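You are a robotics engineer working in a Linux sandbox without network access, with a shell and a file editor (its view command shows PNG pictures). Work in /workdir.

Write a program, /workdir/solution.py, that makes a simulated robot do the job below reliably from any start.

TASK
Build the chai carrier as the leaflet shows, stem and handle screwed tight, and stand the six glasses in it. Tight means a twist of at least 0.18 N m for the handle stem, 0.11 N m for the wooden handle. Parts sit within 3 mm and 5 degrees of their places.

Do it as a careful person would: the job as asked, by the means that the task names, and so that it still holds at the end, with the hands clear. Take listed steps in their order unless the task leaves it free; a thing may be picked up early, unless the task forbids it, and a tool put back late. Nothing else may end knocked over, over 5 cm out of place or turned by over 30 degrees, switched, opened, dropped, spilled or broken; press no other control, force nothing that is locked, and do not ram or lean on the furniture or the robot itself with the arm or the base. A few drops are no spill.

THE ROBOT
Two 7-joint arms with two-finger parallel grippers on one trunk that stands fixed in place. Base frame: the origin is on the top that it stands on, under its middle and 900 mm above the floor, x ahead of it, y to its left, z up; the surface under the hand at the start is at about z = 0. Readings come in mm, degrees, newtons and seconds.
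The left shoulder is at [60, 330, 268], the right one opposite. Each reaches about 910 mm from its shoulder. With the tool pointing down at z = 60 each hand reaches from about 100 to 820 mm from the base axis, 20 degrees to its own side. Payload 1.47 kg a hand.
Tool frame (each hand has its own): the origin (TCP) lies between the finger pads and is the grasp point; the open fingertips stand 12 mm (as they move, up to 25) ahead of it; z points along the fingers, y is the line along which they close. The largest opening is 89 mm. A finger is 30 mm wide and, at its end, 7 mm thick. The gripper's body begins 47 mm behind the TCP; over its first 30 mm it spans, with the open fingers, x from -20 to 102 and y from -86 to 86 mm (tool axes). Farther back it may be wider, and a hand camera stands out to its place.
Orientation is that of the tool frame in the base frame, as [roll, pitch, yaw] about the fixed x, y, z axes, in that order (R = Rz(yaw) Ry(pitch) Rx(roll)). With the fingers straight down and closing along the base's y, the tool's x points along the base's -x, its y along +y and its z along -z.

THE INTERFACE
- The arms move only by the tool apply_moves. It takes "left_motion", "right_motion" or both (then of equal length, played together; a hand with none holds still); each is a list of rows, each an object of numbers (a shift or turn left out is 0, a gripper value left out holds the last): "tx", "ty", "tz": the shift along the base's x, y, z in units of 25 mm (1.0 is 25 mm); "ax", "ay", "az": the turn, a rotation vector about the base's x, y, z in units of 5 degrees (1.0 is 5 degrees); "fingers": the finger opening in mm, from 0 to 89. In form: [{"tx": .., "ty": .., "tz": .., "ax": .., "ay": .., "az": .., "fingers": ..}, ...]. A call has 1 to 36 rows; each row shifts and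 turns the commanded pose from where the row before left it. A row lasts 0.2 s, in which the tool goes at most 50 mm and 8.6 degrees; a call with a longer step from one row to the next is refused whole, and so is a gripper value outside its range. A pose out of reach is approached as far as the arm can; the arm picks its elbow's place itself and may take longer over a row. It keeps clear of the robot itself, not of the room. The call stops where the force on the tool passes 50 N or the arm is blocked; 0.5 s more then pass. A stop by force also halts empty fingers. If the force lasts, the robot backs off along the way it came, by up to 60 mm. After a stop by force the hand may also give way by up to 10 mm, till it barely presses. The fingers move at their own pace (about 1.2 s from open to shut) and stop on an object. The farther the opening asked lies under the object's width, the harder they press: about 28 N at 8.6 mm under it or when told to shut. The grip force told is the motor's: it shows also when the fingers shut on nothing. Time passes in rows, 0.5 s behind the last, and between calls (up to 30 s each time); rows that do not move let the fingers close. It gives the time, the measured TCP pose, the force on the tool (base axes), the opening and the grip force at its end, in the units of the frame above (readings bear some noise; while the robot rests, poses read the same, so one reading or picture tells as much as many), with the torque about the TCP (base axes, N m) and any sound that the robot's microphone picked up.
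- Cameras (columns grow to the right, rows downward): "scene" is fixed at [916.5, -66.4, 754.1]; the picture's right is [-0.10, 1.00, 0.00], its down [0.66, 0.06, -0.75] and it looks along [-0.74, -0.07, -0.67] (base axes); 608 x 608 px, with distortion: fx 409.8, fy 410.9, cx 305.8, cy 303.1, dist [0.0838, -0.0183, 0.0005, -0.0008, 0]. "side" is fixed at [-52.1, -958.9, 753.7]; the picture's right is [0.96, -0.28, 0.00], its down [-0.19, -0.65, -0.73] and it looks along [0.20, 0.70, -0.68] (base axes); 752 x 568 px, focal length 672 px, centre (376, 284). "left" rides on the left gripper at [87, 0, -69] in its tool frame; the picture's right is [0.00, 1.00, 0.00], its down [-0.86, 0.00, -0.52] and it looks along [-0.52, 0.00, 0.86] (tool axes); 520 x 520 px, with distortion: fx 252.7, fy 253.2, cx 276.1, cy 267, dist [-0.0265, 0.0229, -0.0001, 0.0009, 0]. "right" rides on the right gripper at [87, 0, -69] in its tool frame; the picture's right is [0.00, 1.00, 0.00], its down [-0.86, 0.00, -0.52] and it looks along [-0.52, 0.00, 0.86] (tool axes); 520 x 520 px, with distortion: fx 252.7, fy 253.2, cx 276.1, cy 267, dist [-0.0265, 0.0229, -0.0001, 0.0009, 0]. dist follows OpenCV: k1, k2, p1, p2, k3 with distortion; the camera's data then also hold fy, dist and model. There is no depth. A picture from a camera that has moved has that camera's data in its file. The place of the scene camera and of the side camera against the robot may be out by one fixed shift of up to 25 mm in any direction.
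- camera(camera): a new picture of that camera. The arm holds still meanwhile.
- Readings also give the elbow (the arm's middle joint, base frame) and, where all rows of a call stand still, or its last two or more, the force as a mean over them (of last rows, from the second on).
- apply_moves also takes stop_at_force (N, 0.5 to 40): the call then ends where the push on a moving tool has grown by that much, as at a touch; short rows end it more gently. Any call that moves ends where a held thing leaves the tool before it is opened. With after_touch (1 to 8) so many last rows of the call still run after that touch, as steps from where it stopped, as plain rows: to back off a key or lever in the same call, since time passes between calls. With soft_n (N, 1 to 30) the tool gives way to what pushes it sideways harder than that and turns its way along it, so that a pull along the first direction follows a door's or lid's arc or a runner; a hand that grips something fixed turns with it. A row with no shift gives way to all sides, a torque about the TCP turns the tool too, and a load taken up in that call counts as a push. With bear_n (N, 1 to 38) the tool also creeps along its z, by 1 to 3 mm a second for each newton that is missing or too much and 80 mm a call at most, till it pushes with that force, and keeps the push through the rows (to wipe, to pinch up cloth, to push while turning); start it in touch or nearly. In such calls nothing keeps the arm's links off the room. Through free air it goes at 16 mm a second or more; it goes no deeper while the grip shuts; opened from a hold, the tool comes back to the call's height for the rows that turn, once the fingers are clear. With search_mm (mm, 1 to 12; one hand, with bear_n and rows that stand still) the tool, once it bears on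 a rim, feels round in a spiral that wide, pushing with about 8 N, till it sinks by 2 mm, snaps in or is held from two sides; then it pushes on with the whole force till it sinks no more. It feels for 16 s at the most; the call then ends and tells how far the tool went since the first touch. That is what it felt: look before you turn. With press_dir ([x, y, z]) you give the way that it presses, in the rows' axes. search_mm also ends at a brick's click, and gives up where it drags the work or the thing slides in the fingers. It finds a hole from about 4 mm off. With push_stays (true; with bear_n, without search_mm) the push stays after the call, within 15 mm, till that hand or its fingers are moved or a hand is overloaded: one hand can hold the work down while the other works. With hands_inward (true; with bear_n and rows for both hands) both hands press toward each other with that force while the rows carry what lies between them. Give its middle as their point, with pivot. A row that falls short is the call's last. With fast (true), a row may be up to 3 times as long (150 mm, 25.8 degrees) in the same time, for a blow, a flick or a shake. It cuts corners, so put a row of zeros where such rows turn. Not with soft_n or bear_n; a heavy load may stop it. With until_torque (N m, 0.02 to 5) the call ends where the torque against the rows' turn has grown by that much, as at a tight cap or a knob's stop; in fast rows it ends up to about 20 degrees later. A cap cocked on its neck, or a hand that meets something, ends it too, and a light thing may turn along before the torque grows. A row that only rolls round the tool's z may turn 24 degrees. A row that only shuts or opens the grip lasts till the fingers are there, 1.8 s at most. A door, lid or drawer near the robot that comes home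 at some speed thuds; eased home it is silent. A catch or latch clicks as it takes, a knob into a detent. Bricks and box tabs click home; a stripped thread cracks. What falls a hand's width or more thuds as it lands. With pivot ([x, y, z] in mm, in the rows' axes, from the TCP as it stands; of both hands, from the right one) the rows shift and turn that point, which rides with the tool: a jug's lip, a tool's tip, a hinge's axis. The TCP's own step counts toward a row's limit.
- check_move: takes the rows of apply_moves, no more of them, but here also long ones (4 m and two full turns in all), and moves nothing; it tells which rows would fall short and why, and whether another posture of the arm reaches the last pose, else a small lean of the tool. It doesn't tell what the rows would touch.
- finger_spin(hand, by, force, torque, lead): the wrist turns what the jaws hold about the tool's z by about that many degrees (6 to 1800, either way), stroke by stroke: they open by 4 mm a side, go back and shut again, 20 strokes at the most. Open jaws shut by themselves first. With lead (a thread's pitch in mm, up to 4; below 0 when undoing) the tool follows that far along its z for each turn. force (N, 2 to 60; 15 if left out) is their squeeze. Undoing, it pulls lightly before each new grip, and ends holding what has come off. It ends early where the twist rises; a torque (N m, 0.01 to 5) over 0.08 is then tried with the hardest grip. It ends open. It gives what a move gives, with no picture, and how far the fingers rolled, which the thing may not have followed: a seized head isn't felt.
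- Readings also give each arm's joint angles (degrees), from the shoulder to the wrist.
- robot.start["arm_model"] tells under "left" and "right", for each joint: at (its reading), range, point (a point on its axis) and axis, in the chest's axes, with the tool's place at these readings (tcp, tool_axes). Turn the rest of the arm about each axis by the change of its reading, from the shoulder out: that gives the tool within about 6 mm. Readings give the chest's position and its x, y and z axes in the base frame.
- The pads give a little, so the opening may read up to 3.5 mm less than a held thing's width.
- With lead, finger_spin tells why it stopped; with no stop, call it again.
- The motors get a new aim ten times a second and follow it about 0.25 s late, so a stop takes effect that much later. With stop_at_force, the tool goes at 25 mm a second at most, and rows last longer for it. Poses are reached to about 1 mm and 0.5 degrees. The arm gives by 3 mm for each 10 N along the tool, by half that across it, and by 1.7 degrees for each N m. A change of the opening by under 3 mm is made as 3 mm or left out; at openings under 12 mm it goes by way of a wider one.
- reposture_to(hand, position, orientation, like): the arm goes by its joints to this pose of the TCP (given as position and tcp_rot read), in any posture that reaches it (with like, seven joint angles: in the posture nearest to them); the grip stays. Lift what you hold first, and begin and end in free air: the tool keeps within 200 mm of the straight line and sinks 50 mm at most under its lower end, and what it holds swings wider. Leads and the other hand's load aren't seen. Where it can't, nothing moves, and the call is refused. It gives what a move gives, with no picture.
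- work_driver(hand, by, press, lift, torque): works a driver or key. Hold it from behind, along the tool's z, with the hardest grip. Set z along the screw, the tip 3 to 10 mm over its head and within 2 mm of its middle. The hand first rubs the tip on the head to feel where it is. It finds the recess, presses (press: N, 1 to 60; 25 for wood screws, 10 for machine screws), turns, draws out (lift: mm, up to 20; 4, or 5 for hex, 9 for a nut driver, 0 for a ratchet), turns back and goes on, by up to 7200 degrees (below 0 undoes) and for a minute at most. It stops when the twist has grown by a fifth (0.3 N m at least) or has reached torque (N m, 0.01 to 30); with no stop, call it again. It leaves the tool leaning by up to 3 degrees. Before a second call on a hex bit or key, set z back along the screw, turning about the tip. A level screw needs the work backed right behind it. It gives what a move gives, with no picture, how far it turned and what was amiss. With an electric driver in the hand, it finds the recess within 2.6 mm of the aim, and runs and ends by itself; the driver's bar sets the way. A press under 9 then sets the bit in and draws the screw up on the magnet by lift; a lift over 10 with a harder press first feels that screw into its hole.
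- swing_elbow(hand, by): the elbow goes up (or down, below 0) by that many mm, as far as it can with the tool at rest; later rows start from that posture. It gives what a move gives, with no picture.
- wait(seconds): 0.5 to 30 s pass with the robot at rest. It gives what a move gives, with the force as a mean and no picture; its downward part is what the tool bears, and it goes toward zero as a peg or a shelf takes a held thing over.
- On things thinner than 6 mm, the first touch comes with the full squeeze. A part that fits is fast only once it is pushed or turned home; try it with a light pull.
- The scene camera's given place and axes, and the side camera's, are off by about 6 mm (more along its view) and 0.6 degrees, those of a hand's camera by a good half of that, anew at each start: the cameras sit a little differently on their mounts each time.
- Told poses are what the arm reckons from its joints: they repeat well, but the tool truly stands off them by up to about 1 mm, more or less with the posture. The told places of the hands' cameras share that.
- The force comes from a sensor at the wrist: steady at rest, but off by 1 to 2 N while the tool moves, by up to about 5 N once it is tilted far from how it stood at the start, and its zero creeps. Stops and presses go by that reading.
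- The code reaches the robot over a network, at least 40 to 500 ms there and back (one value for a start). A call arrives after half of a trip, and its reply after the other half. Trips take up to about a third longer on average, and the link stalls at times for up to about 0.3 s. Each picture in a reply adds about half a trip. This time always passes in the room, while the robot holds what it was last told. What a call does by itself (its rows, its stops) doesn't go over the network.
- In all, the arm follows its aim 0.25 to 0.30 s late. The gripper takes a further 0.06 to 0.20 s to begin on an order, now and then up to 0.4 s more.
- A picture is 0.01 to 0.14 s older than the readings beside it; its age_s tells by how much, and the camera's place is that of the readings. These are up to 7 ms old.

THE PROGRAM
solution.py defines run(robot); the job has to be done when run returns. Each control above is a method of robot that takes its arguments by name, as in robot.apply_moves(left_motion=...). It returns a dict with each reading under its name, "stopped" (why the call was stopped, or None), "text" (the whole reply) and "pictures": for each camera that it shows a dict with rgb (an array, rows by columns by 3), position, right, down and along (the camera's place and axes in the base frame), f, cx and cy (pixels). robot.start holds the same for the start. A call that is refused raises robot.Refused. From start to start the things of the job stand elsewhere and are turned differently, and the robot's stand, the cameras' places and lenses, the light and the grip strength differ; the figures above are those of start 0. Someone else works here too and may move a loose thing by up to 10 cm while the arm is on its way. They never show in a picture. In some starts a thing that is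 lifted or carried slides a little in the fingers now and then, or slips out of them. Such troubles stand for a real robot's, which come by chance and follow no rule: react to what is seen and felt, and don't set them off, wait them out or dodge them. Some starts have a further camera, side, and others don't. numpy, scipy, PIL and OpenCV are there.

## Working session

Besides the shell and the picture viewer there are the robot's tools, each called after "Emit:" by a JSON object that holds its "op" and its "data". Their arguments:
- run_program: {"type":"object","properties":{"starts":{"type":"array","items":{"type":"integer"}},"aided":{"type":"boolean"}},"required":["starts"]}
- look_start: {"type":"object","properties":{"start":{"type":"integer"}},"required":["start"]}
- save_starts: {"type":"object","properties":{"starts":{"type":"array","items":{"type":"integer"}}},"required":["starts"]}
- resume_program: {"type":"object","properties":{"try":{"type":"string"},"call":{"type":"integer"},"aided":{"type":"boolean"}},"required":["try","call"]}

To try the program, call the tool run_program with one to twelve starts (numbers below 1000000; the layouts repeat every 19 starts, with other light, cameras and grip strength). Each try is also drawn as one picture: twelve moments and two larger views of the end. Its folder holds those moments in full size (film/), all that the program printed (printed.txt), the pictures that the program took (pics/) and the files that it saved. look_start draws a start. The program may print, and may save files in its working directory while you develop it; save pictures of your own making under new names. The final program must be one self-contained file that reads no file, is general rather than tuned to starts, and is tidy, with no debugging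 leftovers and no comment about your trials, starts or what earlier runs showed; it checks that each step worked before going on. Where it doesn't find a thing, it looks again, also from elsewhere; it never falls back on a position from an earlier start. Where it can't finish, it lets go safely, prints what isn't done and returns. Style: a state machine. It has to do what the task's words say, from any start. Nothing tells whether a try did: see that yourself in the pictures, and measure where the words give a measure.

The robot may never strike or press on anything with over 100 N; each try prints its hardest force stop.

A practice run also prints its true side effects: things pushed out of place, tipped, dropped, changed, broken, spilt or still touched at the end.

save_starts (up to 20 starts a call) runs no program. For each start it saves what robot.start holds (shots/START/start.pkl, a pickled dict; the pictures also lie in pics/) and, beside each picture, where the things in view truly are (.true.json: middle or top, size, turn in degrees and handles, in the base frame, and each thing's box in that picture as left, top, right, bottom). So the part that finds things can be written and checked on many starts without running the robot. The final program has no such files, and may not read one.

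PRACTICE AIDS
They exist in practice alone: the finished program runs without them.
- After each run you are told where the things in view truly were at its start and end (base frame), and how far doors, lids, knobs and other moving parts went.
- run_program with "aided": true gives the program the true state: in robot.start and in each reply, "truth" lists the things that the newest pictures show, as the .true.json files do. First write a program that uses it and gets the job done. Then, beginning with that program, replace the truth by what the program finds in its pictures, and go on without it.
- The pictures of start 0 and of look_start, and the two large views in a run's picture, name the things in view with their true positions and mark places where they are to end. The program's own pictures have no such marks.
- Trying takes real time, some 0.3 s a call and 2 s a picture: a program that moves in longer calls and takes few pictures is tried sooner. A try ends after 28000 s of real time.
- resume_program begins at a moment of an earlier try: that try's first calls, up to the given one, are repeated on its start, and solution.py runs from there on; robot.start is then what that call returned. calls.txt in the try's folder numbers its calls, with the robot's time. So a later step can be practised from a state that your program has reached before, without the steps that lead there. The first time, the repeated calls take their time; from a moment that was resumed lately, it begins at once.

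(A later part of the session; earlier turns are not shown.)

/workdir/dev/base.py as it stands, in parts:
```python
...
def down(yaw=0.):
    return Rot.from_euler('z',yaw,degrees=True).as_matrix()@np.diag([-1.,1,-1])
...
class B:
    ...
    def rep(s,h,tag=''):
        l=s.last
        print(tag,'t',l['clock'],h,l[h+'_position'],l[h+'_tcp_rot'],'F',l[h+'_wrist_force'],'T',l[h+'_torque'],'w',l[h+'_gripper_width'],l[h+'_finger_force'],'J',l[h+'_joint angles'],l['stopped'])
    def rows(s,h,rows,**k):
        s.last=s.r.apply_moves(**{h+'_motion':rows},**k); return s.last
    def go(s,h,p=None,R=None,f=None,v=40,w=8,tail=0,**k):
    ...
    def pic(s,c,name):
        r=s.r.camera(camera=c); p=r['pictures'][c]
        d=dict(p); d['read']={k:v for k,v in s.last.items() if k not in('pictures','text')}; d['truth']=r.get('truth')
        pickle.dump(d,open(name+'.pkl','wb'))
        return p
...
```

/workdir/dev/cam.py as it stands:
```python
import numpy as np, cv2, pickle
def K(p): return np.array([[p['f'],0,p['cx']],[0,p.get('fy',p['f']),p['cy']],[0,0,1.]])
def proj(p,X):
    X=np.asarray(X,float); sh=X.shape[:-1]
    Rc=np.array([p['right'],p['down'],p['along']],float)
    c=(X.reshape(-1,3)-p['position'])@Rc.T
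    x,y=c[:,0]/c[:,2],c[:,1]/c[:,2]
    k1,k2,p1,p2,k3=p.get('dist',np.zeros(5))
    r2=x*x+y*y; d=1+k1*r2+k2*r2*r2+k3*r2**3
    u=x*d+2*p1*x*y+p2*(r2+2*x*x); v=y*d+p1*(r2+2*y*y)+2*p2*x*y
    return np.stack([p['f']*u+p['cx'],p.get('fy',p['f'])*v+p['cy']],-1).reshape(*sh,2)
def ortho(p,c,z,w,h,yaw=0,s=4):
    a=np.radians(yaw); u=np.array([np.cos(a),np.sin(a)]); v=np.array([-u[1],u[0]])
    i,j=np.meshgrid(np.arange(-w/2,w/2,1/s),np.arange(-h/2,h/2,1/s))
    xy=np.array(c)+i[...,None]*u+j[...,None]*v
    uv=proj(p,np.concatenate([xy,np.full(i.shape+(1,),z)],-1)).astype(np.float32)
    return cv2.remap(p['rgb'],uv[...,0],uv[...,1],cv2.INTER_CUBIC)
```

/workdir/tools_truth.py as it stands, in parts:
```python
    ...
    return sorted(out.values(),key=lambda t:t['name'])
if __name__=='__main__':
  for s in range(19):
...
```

View /tmp/parts.png

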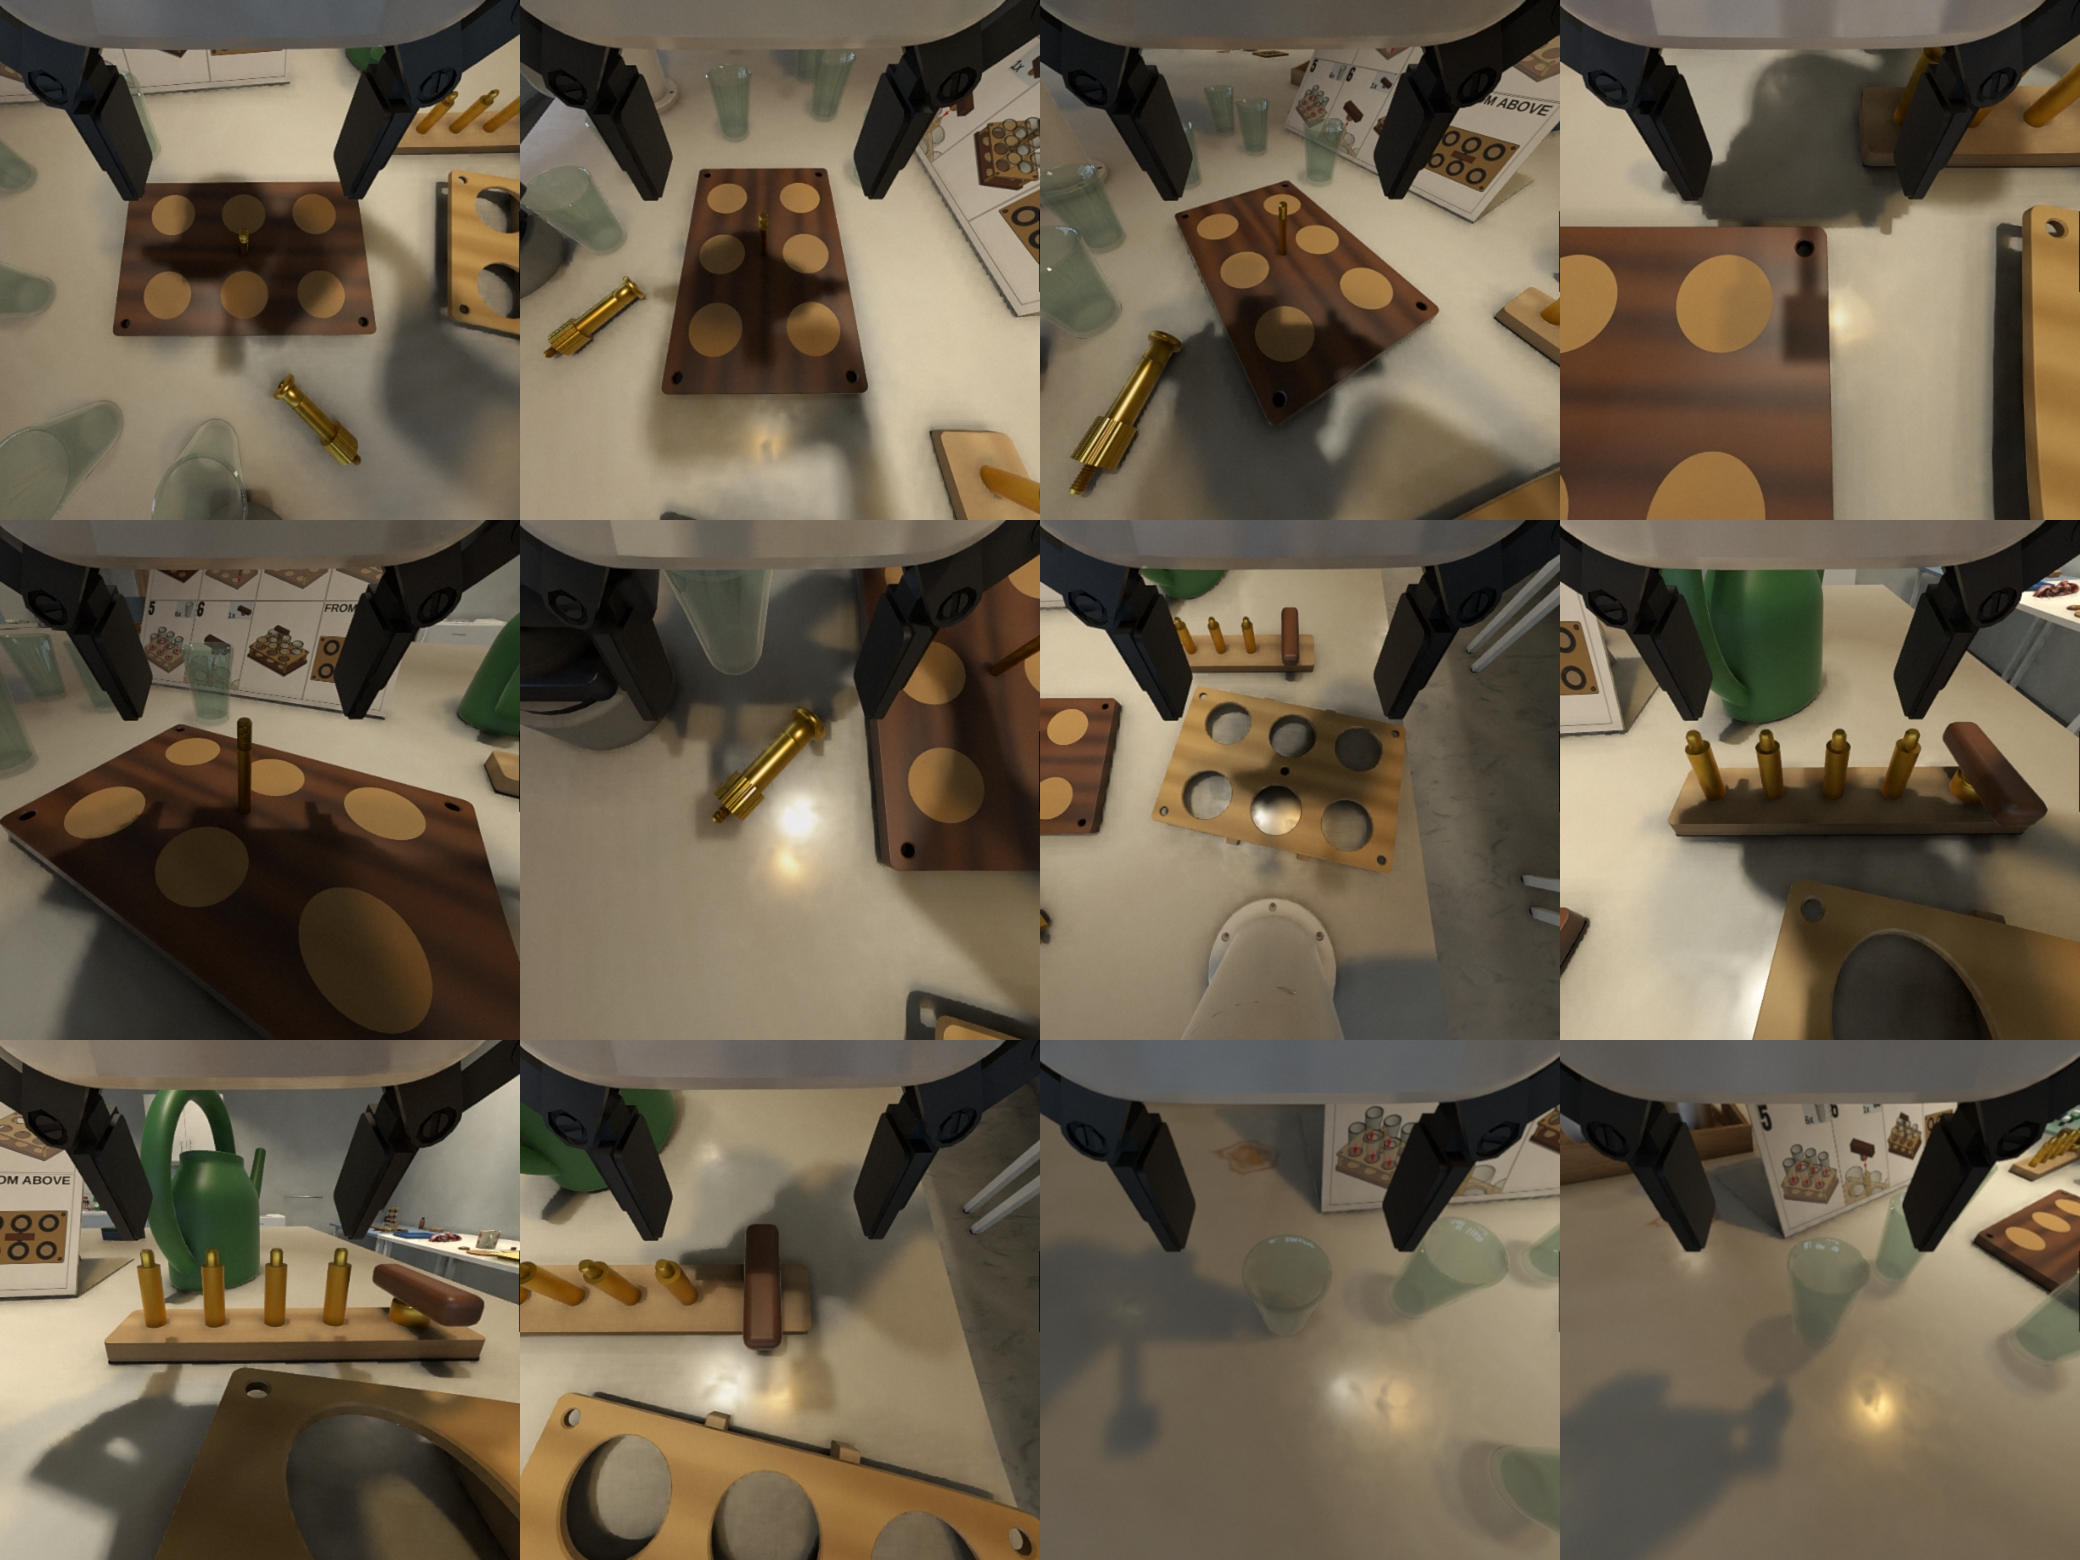

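```bash
cd /workdir; cat > dev/fit0.py <<'E'
import sys; sys.path.insert(0,'dev')
from cam import *
from scipy.spatial.transform import Rotation as Rot
from scipy.optimize import least_squares
from scipy.ndimage import map_coordinates, gaussian_filter
np.set_printoptions(precision=2,suppress=True,linewidth=160)
def corr(p,d):
    Rc=np.array([p['right'],p['down'],p['along']],float)
    q=dict(p); q['position']=p['position']+d[:3]@Rc
    q['right'],q['down'],q['along']=Rot.from_rotvec(np.radians(d[3:6])).as_matrix()@Rc
    return q
def edges(img,uv,n,L,pol):
    t=np.arange(-L-1,L+1.01,.25)
    P=uv[:,None]+t[None,:,None]*n[:,None]
    v=map_coordinates(img,[P[...,1],P[...,0]],order=1,mode='nearest')
    g=(v[:,:-4]-v[:,4:])*pol[:,None]; t=t[2:-2]
    k=g[:,1:-1].argmax(1)+1; i=np.arange(len(k))
    w=np.clip(g-0.5*g[i,k][:,None],0,None)*(abs(t[None]-t[k][:,None])<2)
    return (w*t).sum(1)/(w.sum(1)+1e-9),g[i,k]
th=np.linspace(0,2*np.pi,40,endpoint=False)
def model(x,g):
    a,b,r,h,hx,hy,rh,L,W=g
    P=[];N=[];pol=[]
    c=np.c_[np.cos(th),np.sin(th)]
    for i in(-1,0,1):
        for j in(-1,1): P.append(np.array([a*i,b*j])+r*c);N.append(c);pol+=[1]*40
    for i in(-1,1):
        for j in(-1,1): P.append(np.array([hx*i,hy*j])+rh*c[::2]);N.append(c[::2]);pol+=[-1]*20
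    for sg in(-1,1):
        P.append(np.c_[np.linspace(-115,115,30),np.full(30,sg*W)]);N.append(np.tile([0,sg],(30,1)));pol+=[-1]*30
        P.append(np.c_[np.full(20,sg*L),np.linspace(-70,70,20)]);N.append(np.tile([sg,0],(20,1)));pol+=[-1]*20
    P=np.vstack(P);N=np.vstack(N)
    t=np.radians(x[2]);R=np.array([[np.cos(t),-np.sin(t)],[np.sin(t),np.cos(t)]])
    return np.c_[P@R.T+x[:2],np.full(len(P),h)],np.c_[N@R.T,np.zeros(len(P))],np.array(pol)
if __name__=='__main__':
  ps=[pickle.load(open(f'runs/003_start3/{n}.pkl','rb')) for n in ['base0','base1','base2','base3','base4','base5','base6','hole','stud']]
  z=np.r_[np.zeros(6),274,0,-90,76,44,24,16,118,72,5,130,84]
  for it,L in enumerate([10,8,5,3,2,2]):
    obs=[]
    for p in ps:
        q=corr(p,z[:6]);P,N,pol=model(z[6:9],z[9:]);uv=proj(q,P)
        T=np.cross(N,[0,0,1]);tt=proj(q,P+.1*T)-uv;n=np.c_[tt[:,1],-tt[:,0]];n/=np.linalg.norm(n,axis=1)[:,None]
        n*=np.sign(((proj(q,P+.1*N)-uv)*n).sum(1))[:,None]
        img=gaussian_filter(p['rgb'][...,:2].mean(2),.6)
        d,s=edges(img,uv,n,L,pol)
        ok=(s>3)&(uv>8).all(1)&(uv[:,0]<512)&(uv[:,1]<315)
        ok[320:]&=((q['position']-P[320:])*N[320:]).sum(1)<0
        if it<3: ok[240:320]=False
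        obs.append((uv+d[:,None]*n,n,ok))
    def res(z,sp=False):
        P,N,_=model(z[6:9],z[9:])
        r=[(((proj(corr(p,z[:6]),P)-m)*n).sum(1))[ok] for p,(m,n,ok) in zip(ps,obs)]
        return r if sp else np.concatenate(r+[z[:3]*.01,(z[13:16]-[118,72,5])*.001])
    z=least_squares(res,z,loss='cauchy',f_scale=.4 if L<6 else 2).x
    print(z,[round(float(np.median(abs(r))),2) for r in res(z,True)])
  pickle.dump(z,open('/tmp/z.pkl','wb'))
  P,N,pol=model(z[6:9],z[9:])
  for p,(m,n,ok) in zip(ps,obs):
    f=lambda x:(((proj(corr(p,z[:6]),model(x,z[9:])[0])-m)*n).sum(1))[ok]
    print(least_squares(f,z[6:9],loss='cauchy',f_scale=.4).x)
E
python3 dev/fit0.py
```

```text
[  0.17  -3.23  -4.14   0.35  -0.06  -0.28 272.83  -0.48 -89.91  77.92  44.    23.92  16.19 118.    72.     5.   129.55  83.7 ] [0.11, 0.12, 0.2, 0.2, 0.16, 0.16, 0.15, 0.43, 0.19]
[  0.15  -3.37  -4.11   0.37  -0.07  -0.26 272.83  -0.49 -89.9   77.91  43.98  24.    16.15 118.    72.     5.   129.55  83.69] [0.11, 0.1, 0.2, 0.18, 0.15, 0.14, 0.14, 0.19, 0.1]
[  0.15  -3.46  -3.92   0.37  -0.07  -0.26 272.8   -0.48 -89.9   77.89  43.95  24.    16.07 118.    72.     5.   129.45  83.64] [0.1, 0.08, 0.19, 0.17, 0.14, 0.13, 0.12, 0.13, 0.13]
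[  0.12  -3.43  -3.97   0.37  -0.07  -0.26 272.79  -0.5  -89.9   77.89  43.95  24.    16.07 117.71  71.74   4.45 129.47  83.66] [0.11, 0.12, 0.18, 0.2, 0.18, 0.16, 0.15, 0.2, 0.18]
[  0.11  -3.47  -3.94   0.38  -0.08  -0.26 272.79  -0.5  -89.9   77.89  43.95  24.    16.04 117.68  71.72   4.43 129.47  83.66] [0.11, 0.12, 0.18, 0.2, 0.19, 0.16, 0.15, 0.2, 0.18]
[  0.11  -3.48  -3.94   0.38  -0.08  -0.26 272.79  -0.5  -89.9   77.89  43.95  24.    16.04 117.68  71.72   4.43 129.47  83.65] [0.11, 0.12, 0.18, 0.2, 0.19, 0.16, 0.16, 0.2, 0.18]
[272.83  -0.46 -89.89]
[272.8   -0.45 -89.91]
[272.56  -0.5  -89.95]
[272.93  -0.52 -89.96]
[272.97  -0.52 -89.97]
[272.56  -0.58 -89.88]
[272.83  -0.63 -89.82]
[272.75  -0.46 -89.88]
[272.86  -0.46 -89.88]
```

```bash
cd /workdir; cat > dev/meas.py <<'E'
import sys; sys.path.insert(0,'dev')
from fit0 import *
z=pickle.load(open('/tmp/z.pkl','rb'))
L=lambda n:corr(pickle.load(open(f'runs/003_start3/{n}.pkl','rb')),z[:6])
def plane(p,o,u,v,ur,vr,s=6,grid=10):
    i,j=np.meshgrid(np.arange(ur[0],ur[1],1/s),np.arange(vr[1],vr[0],-1/s))
    uv=proj(p,np.array(o)+i[...,None]*np.array(u)+j[...,None]*np.array(v)).astype(np.float32)
    im=cv2.remap(p['rgb'],uv[...,0],uv[...,1],cv2.INTER_CUBIC)
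    im=(255*(im/255.)**.7).astype(np.uint8); ov=im.copy()
    for a in range(int(np.ceil(ur[0]/grid))*grid,int(ur[1]),grid):
        cv2.line(ov,(int((a-ur[0])*s),0),(int((a-ur[0])*s),9999),(0,255,255),1); cv2.putText(im,str(a),(int((a-ur[0])*s)+2,12),0,.4,(255,0,0))
    for a in range(int(np.ceil(vr[0]/grid))*grid,int(vr[1]),grid):
        cv2.line(ov,(0,int((vr[1]-a)*s)),(9999,int((vr[1]-a)*s)),(0,255,255),1); cv2.putText(im,str(a),(0,int((vr[1]-a)*s)-2),0,.4,(255,0,0))
    return cv2.addWeighted(im,.75,ov,.25,0)
def sheet(ims,fn,W=2000):
    x=y=h=0; out=np.zeros((4000,W,3),np.uint8)
    for im in ims:
        if x+im.shape[1]>W: x=0;y+=h;h=0
        out[y:y+im.shape[0],x:x+im.shape[1]]=im; x+=im.shape[1]+4; h=max(h,im.shape[0]+4)
    cv2.imwrite(fn,out[:y+h,:,::-1])
def d(a): return np.array([np.cos(np.radians(a)),np.sin(np.radians(a)),0])
if __name__=='__main__':
  o=np.array([-1.2,-.5,0])
  ims=[plane(L('rack0'),o+[257,-343,26],d(-103),d(-13),(-20,140),(-20,95),5),
   plane(L('stem0'),o+[115,-67,13],d(-134),d(-44),(-55,55),(-25,25),9),
   plane(L('pil1'),o+[429,-220,0],d(-90),[0,0,1],(-20,20),(0,75),9),
   plane(L('pil1'),o+[429,-352,0],d(-127),[0,0,1],(-40,40),(0,65),7),
   plane(L('han0'),o+[429,-352,42],d(0),d(90),(-50,50),(-25,25),6),
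   plane(L('stud'),o+[274,0,0],d(-60),[0,0,1],(-15,15),(0,90),8)]
  sheet(ims,'/tmp/m.png')
E
python3 dev/meas.py
```

```text
(no output)
```

View /tmp/m.png

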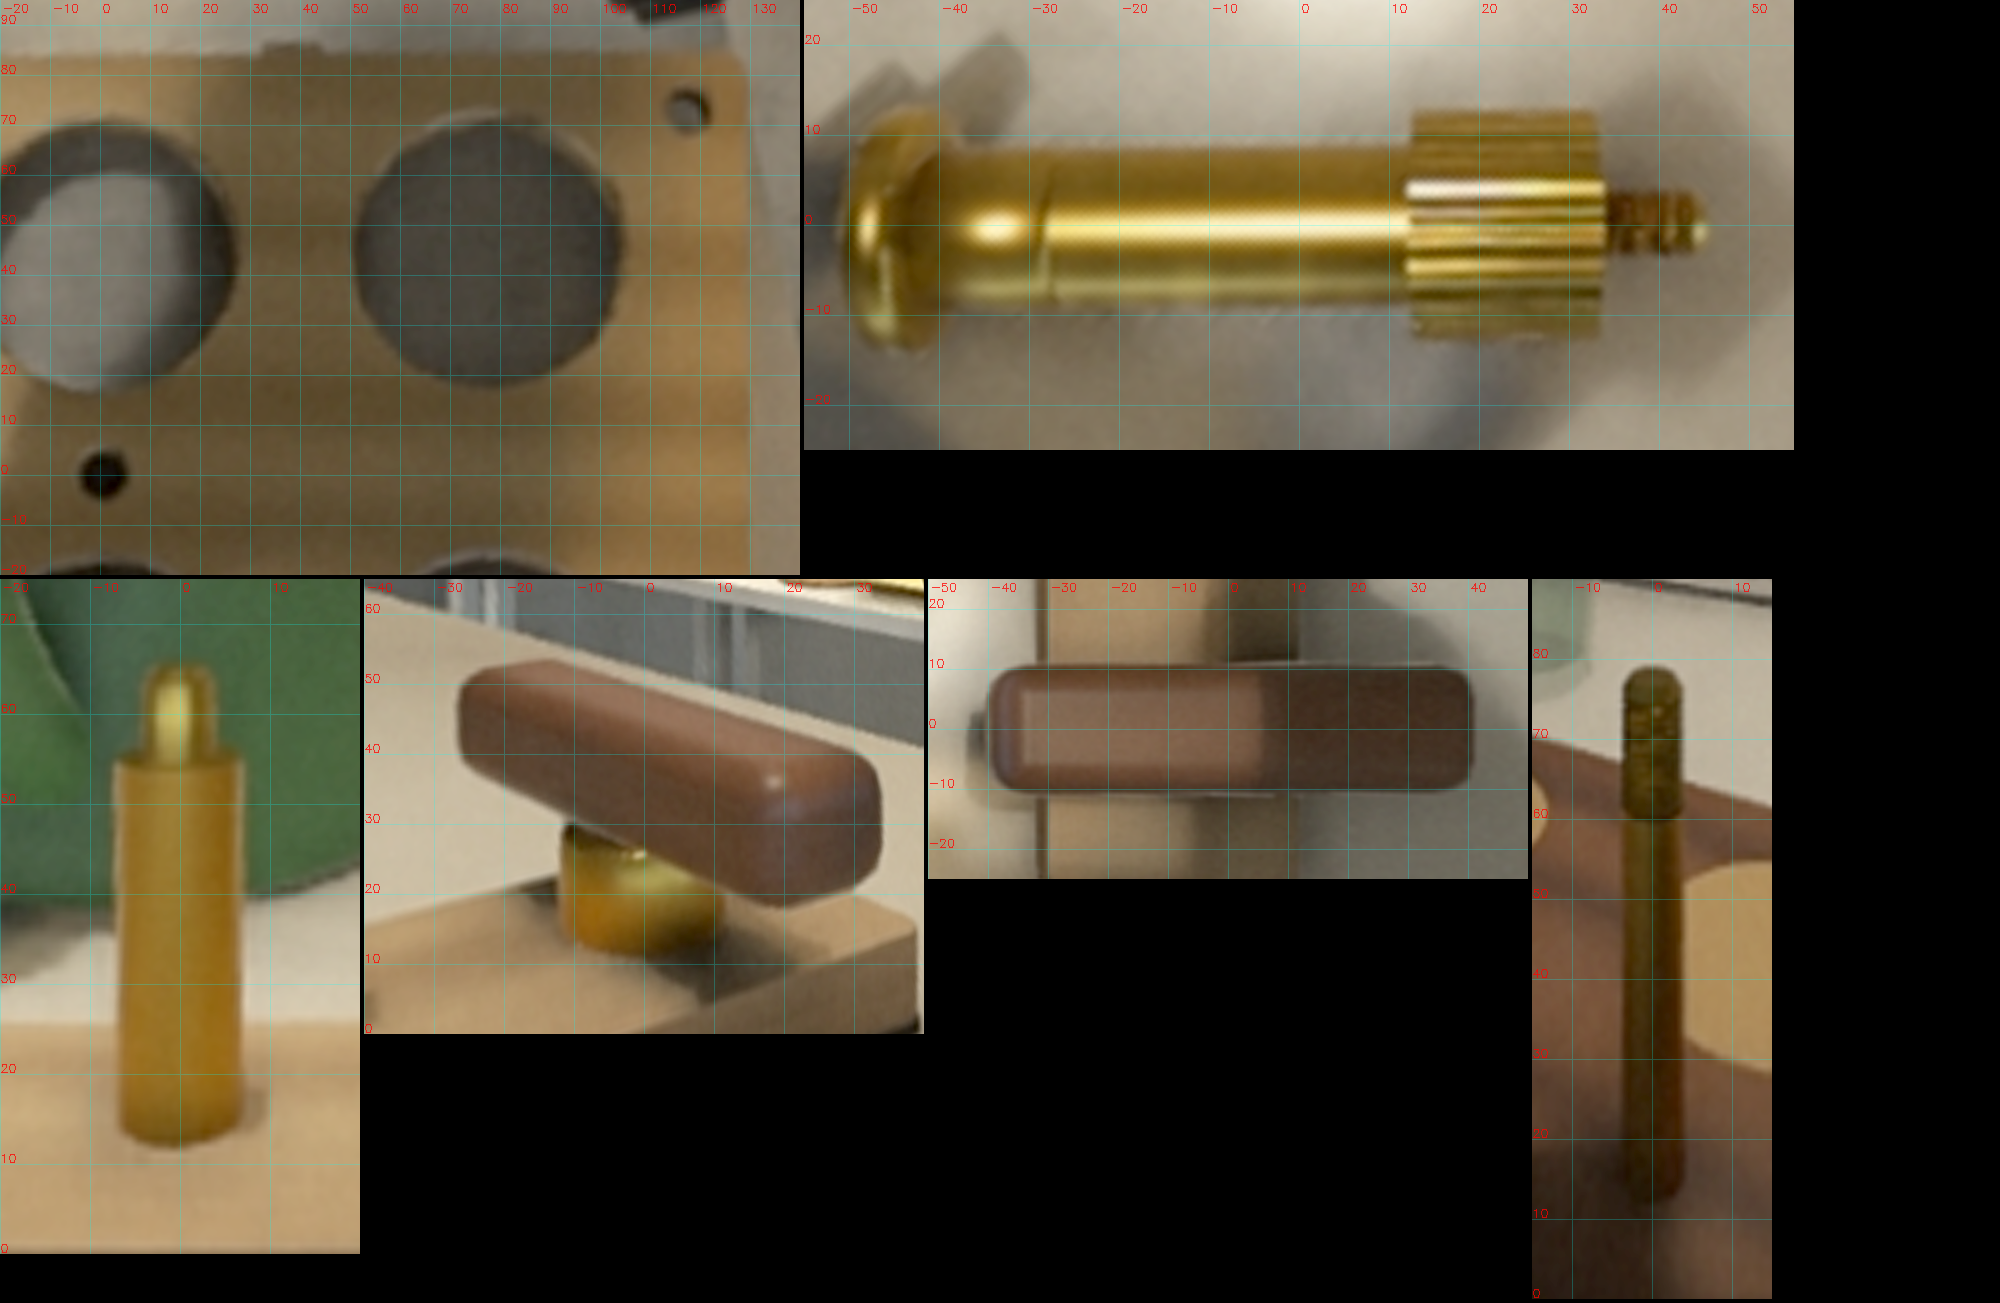

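```bash
cd /workdir
cat > dev/kin.py <<'E'
import numpy as np
from scipy.spatial.transform import Rotation as Rot
class Kin:
    def __init__(s,m,chest):
        s.q0=np.array(m['at'],float); s.lim=np.array(m['range'],float)
        s.P=np.array(m['point'],float)+chest; A=np.array(m['axis'],float); s.A=A/np.linalg.norm(A,axis=1)[:,None]
        s.p0=np.array(m['tcp'],float)+chest; s.R0=Rot.from_matrix(np.array(m['tool_axes']).T).as_matrix()
        s.K=np.array([np.cross(np.eye(3),a) for a in s.A])
    def frames(s,q):
        d=np.radians(q-s.q0); n=len(q)
        R=np.tile(np.eye(3),(n,1,1)); t=np.zeros((n,3)); Rs=[];ts=[]
        for i in range(7):
            M=np.eye(3)+np.sin(d[:,i])[:,None,None]*s.K[i]+(1-np.cos(d[:,i]))[:,None,None]*(s.K[i]@s.K[i])
            t=t+np.einsum('nij,nj->ni',R,s.P[i]-M@s.P[i]); R=R@M; Rs.append(R); ts.append(t)
        return np.stack(Rs,1),np.stack(ts,1)
    def fk(s,q,jac=False):
        R,t=s.frames(q); p=R[:,6]@s.p0+t[:,6]; T=R[:,6]@s.R0
        if not jac: return p,T
        A=np.einsum('nkij,kj->nki',R,s.A); P=np.einsum('nkij,kj->nki',R,s.P)+t
        return p,T,np.concatenate([np.cross(A,p[:,None]-P)/300,A],2).transpose(0,2,1)
    def ik(s,p,R,q,it=40,m=3):
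        q=q.copy()
        for _ in range(it):
            p1,R1,J=s.fk(q,True)
            e=np.c_[(p-p1)/300,Rot.from_matrix(R@R1.transpose(0,2,1)).as_rotvec()]
            dq=np.degrees(np.einsum('nji,nj->ni',J,np.linalg.solve(J@J.transpose(0,2,1)+1e-3*np.eye(6),e[...,None])[...,0]))
            q=np.clip(q+dq/np.maximum(1,abs(dq).max(1,keepdims=True)/20),s.lim[:,0]+m,s.lim[:,1]-m)
        return q,np.linalg.norm(e,axis=1)*300
E
cat > dev/e3.py <<'E'
def run(robot):
    b=B(robot)
    k=Kin(robot.start['arm_model']['right'],np.array(robot.start['chest position']))
    b.go('left',[330,330,300],down(0))
    def rp(p,R,like):
        try:
            r=robot.reposture_to(hand='right',position=[float(x) for x in p],orientation=[float(x) for x in Rot.from_matrix(R).as_euler('xyz',degrees=True)],like=[float(x) for x in like])
            b.last=r; b.rep('right','rp'); return r
        except robot.Refused as e: print('refused',e)
    def ck(d,rv=(0,0,0)):
        r=robot.check_move(right_motion=[dict(zip(['tx','ty','tz','ax','ay','az'],map(float,list(np.array(d)/25)+list(np.array(rv)/5))))]); print('check',d,rv,r)
    ck([0,0,-100]); ck([-300,130,-100]); ck([-350,130,-100]);ck([-420,130,0]); ck([-250,-200,-250]); ck([900,0,0]); ck([0,0,0],[0,0,120])
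    for p,yaw,seed in [([400,-330,250],180,[0,0,0,120,0,60,0]),([400,-100,250],90,[30,0,0,120,0,60,0]),([400,-100,250],-90,[30,0,0,120,0,60,0]),([222,-336,200],90,[0,-30,0,160,0,60,-90])]:
        q,e=k.ik(np.array(p),down(yaw),np.array([seed],float)); print('want',q,e)
        r=rp(p,down(yaw),q[0])
        if r: 
            print(k.fk(np.array([r['right_joint angles']]))[0])
            b.pic('scene',f's{yaw}_{p[0]}');b.pic('side',f'd{yaw}_{p[0]}')
    print(r and r['text'])
    ck([0,0,-165])
    for i in range(3):
        b.rows('right',[{}]*5); b.rep('right','still')
    b.go('right',[222,-336,100]); b.pic('scene','low'); b.pic('side','lowd')
    b.go('right',[222,-336,60]); b.pic('scene','low2'); b.pic('side','lowd2')
    b.go('right',[222,-336,220])
    for p in [[300,-336,220],[400,-336,220],[400,-200,220],[400,-50,220],[300,-50,220],[300,100,220],[150,-50,220]]:
        b.go('right',p)
E
cat dev/base.py dev/kin.py dev/e3.py > solution.py
```

```text
(no output)
```

Emit:
{"op": "run_program", "data": {"starts": [1]}}

```text
start 1: the program ran to its end; ended at 36 s after 36 calls; force stops 0; side effects: none; picture: runs/004_start1/film.png
truly, at the start (base frame, mm): carrier base middle [206.0, -33.0, 39.0], turned -173.0 degrees; glass rack middle [222.0, -336.0, 23.0], turned -91.0 degrees; brass pillar middle [429.0, -180.0, 36.0], turned 90.0 degrees; brass pillar middle [429.0, -220.0, 36.0], turned 90.0 degrees; brass pillar middle [429.0, -260.0, 36.0], turned 90.0 degrees; brass pillar middle [429.0, -300.0, 36.0], turned 90.0 degrees; chai glass middle [396.0, 75.0, 43.0], turned 90.0 degrees; chai glass middle [301.0, 186.0, 43.0], turned -166.0 degrees; chai glass middle [186.0, 291.0, 43.0], turned 4.0 degrees; chai glass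 middle [387.0, 257.0, 43.0], turned 81.0 degrees; chai glass middle [375.0, 359.0, 43.0], turned 23.0 degrees; chai glass middle [275.0, 308.0, 43.0], turned 96.0 degrees; handle stem middle [110.0, 147.0, 13.0], turned 11.0 degrees; wooden handle middle [429.0, -352.0, 32.0], turned 0.0 degrees; leaflet middle [586.0, 226.0, 133.0], turned -85.0 degrees; watering can middle [650.0, -220.0, 105.0], turned 160.0 degrees
truly, at the end (base frame, mm): carrier base middle [206.0, -33.0, 39.0], turned -173.0 degrees; glass rack middle [222.0, -336.0, 23.0], turned -91.0 degrees; brass pillar middle [429.0, -180.0, 36.0], turned 90.0 degrees; brass pillar middle [429.0, -220.0, 36.0], turned 90.0 degrees; brass pillar middle [429.0, -260.0, 36.0], turned 90.0 degrees; brass pillar middle [429.0, -300.0, 36.0], turned 90.0 degrees; chai glass middle [396.0, 75.0, 43.0], turned 90.0 degrees; chai glass middle [301.0, 186.0, 43.0], turned -166.0 degrees; chai glass middle [186.0, 291.0, 43.0], turned 4.0 degrees; chai glass middle [387.0, 257.0, 43.0], turned 81.0 degrees; chai glass middle [375.0, 359.0, 43.0], turned 23.0 degrees; chai glass middle [275.0, 308.0, 43.0], turned 96.0 degrees; handle stem middle [110.0, 147.0, 13.0], turned 11.0 degrees; wooden handle middle [429.0, -352.0, 32.0], turned 0.0 degrees; leaflet middle [586.0, 226.0, 133.0], turned -85.0 degrees; plate rest middle [222.0, -336.0, 10.0], turned -91.0 degrees
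0] T [0.03, 0.01, 0.0] w 88.9 0.0 J [34.9, -11.9, -0.7, 125.9, -0.1, 66.2, -55.6] None
[[399.87 -99.36 249.82]]
want [[-39.18 -80.35  25.9  166.82  25.53  92.23  56.53]] [0.]
refused it found no way there; nothing moved
None
check [0, 0, -165] (0, 0, 0) {'stopped': None, 'text': 'every row is in reach', 'every row is in reach': '', 'pictures': {}}
still t 16.4 right [399.9, -99.5, 250.1] [-179.8, 0.0, 89.7] F [0.2, 0.1, 0.2] T [-0.02, 0.05, 0.0] w 88.9 0.1 J [34.8, -11.9, -0.7, 125.9, -0.1, 66.2, -55.6] None
still t 18.1 right [399.9, -99.5, 250.1] [-179.8, 0.0, 89.7] F [-0.1, -0.1, 0.0] T [0.01, 0.0, 0.0] w 88.9 0.0 J [34.8, -11.9, -0.7, 125.9, -0.1, 66.2, -55.6] None
still t 19.8 right [399.9, -99.5, 250.1] [-179.8, 0.0, 89.7] F [0.0, -0.1, -0.2] T [0.02, 0.02, 0.0] w 88.9 0.0 J [34.8, -11.9, -0.7, 125.9, -0.1, 66.2, -55.6] None
go t 22.7 right [221.3, -336.3, 99.4] [179.8, -0.2, 89.9] F [-0.3, -0.1, 0.3] T [0.01, -0.04, 0.0] w 88.9 0.0 J [31.0, -85.3, -47.5, 181.3, -47.6, 84.1, -57.9] None
go t 24.1 right [224.1, -336.0, 61.3] [-179.8, -0.3, 89.9] F [-0.1, 0.0, 0.5] T [0.0, 0.0, -0.01] w 88.9 0.1 J [44.1, -115.8, -80.8, 181.1, -79.9, 115.5, -44.5] None
go t 25.9 right [220.9, -335.9, 191.6] [-179.9, -0.1, 89.9] F [-0.1, 0.3, 0.0] T [-0.04, -0.01, 0.0] w 88.9 0.1 J [71.9, -104.8, -39.1, 163.8, -43.1, 117.0, -29.3] None
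go t 27.3 right [300.3, -336.2, 220.2] [-179.9, -0.1, 90.0] F [-0.2, 0.1, 0.0] T [-0.01, -0.03, 0.0] w 88.9 0.1 J [79.2, -89.6, -46.4, 150.5, -50.1, 109.4, -33.0] None
go t 28.6 right [399.5, -336.4, 219.6] [-179.8, 0.0, 90.0] F [-0.4, 0.1, 0.1] T [0.0, -0.06, 0.0] w 88.9 0.1 J [91.0, -81.2, -57.8, 135.7, -59.8, 105.1, -36.7] None
go t 30.0 right [400.1, -199.6, 220.4] [-179.9, 0.1, 89.9] F [-0.2, -0.1, 0.2] T [0.0, -0.02, 0.01] w 88.9 0.2 J [110.7, -70.6, -61.7, 132.5, -56.6, 96.1, -20.0] None
go t 31.5 right [399.8, -49.4, 220.0] [180.0, 0.1, 89.9] F [0.0, 0.3, 0.2] T [-0.04, -0.01, 0.02] w 88.9 0.1 J [138.2, -59.1, -72.8, 118.9, -55.1, 88.5, -8.4] None
go t 32.8 right [300.5, -51.1, 220.1] [179.8, -0.2, 89.9] F [0.0, 0.0, 0.3] T [-0.01, 0.01, 0.01] w 88.9 0.1 J [133.1, -60.1, -62.7, 133.2, -50.7, 86.9, 2.8] None
go t 34.2 right [300.1, 101.0, 220.1] [-179.8, 0.2, 89.9] F [-0.1, 0.3, 0.1] T [-0.04, -0.01, 0.0] w 88.9 0.0 J [168.0, -49.2, -84.2, 108.4, -49.3, 82.5, 5.9] None
go t 36.1 right [150.5, -50.8, 219.8] [179.9, -0.1, 89.9] F [-0.2, 0.1, 0.3] T [-0.02, -0.03, 0.01] w 88.9 0.1 J [138.0, -61.1, -49.8, 146.2, -42.3, 84.9, 22.8] None
```

```bash
cd /workdir; cut -c1-700 runs/004_start1/printed.txt | sed 's/ F \[.*J / J /' | head -22; cat runs/004_start1/calls.txt | sed -n 1,20p; cd runs/004_start1; python3 - <<'E'
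from PIL import Image
import pickle
ns=['s180_400','s90_400','low','low2','d180_400','d90_400','lowd2']
W=Image.new('RGB',(2080,1000))
for k,n in enumerate(ns):
  try:
    im=Image.fromarray(pickle.load(open(n+'.pkl','rb'))['rgb'])
    if k<4: W.paste(im.resize((520,520)),((k%4)*520,0))
    else: W.paste(im.resize((635,480)),((k%4)*640,520))
  except Exception as e: print(e)
W.save('/tmp/parts.png')
E
```

```text
go t 1.3 left [329.3, 330.0, 300.3] [-179.9, 0.2, -180.0] J [44.1, -50.7, -29.2, 139.4, -22.2, 87.4, -154.4] None
check [0, 0, -100] (0, 0, 0) {'stopped': None, 'text': 'every row is in reach', 'every row is in reach': '', 'pictures': {}}
check [-300, 130, -100] (0, 0, 0) {'stopped': None, 'text': 'every row is in reach', 'every row is in reach': '', 'pictures': {}}
check [-350, 130, -100] (0, 0, 0) {'stopped': None, 'text': 'every row is in reach', 'every row is in reach': '', 'pictures': {}}
check [-420, 130, 0] (0, 0, 0) {'stopped': None, 'text': "right hand would fall short: row 1 (row 1: the arm would meet the robot's body; short by 81.0 mm and 0.0 degrees; no clear posture reaches the last pose from here)", 'right hand would fall short': "row 1 (row 1: the arm would meet the robot's body; short by 81.0 mm and 0.0 degrees; no clear posture reaches the last pose from here)", 'pictures': {}}
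check [-250, -200, -250] (0, 0, 0) {'stopped': None, 'text': 'right hand would fall short: row 1 (row 1: joint 2, 4 at its end (1 is at the shoulder); short by 60.0 mm and 0.0 degrees; no clear posture reaches the last pose from here)', 'right hand would fall short': 'row 1 (row 1: joint 2, 4 at its end (1 is at the shoulder); short by 60.0 mm and 0.0 degrees; no clear posture reaches the last pose from here)', 'pictures': {}}
check [900, 0, 0] (0, 0, 0) {'stopped': None, 'text': 'right hand would fall short: row 1 (row 1: the arm is stretched; short by 620.0 mm and 0.0 degrees; no clear posture reaches the last pose from here)', 'right hand would fall short': 'row 1 (row 1: the arm is stretched; short by 620.0 mm and 0.0 degrees; no clear posture reaches the last pose from here)', 'pictures': {}}
check [0, 0, 0] [0, 0, 120] {'stopped': None, 'text': 'right hand would fall short: row 1 (row 1: joint 1, 7 at its end (1 is at the shoulder); short by 0.0 mm and 23.0 degrees; another posture of the arm reaches the last pose)', 'right hand would fall short': 'row 1 (row 1: joint 1, 7 at its end (1 is at the shoulder); short by 0.0 mm and 23.0 degrees; another posture of the arm reaches the last pose)', 'pictures': {}}
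want [[  0.   -26.31  -0.   138.4   -0.    67.9   -0.  ]] [0.]
rp t 5.7 right [399.8, -329.7, 249.9] [-179.9, 0.1, -0.1] J [0.3, -26.2, -0.3, 138.3, 0.0, 67.9, 0.1] None
[[ 400.51 -329.77  250.1 ]]
want [[ 27.03 -12.19   6.56 126.12   1.51  66.01 122.82]] [0.]
rp t 9.4 right [399.8, -99.4, 250.4] [179.8, 0.0, -90.1] J [24.9, -12.1, 8.5, 125.9, 2.1, 66.2, 122.5] None
[[400.13 -99.56 250.25]]
want [[ 33.78 -12.12   0.29 126.12   0.06  65.99 -55.97]] [0.]
rp t 14.1 right [399.9, -99.5, 250.1] [-179.8, 0.0, 89.8] J [34.9, -11.9, -0.7, 125.9, -0.1, 66.2, -55.6] None
[[399.87 -99.36 249.82]]
want [[-39.18 -80.35  25.9  166.82  25.53  92.23  56.53]] [0.]
refused it found no way there; nothing moved
None
check [0, 0, -165] (0, 0, 0) {'stopped': None, 'text': 'every row is in reach', 'every row is in reach': '', 'pictures': {}}
still t 16.4 right [399.9, -99.5, 250.1] [-179.8, 0.0, 89.7] J [34.8, -11.9, -0.7, 125.9, -0.1, 66.2, -55.6] None
1 1.3 s apply_moves
2 1.4 s check_move
3 1.5 s check_move
4 1.6 s check_move
5 1.7 s check_move
6 1.9 s check_move
7 2.0 s check_move
8 2.1 s check_move
9 5.7 s reposture_to
10 5.8 s camera
11 6.0 s camera
12 9.4 s reposture_to
13 9.5 s camera
14 9.7 s camera
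15 14.1 s reposture_to
16 14.2 s camera
17 14.4 s camera
18 14.8 s check_move
19 16.4 s apply_moves
20 18.1 s apply_moves
```

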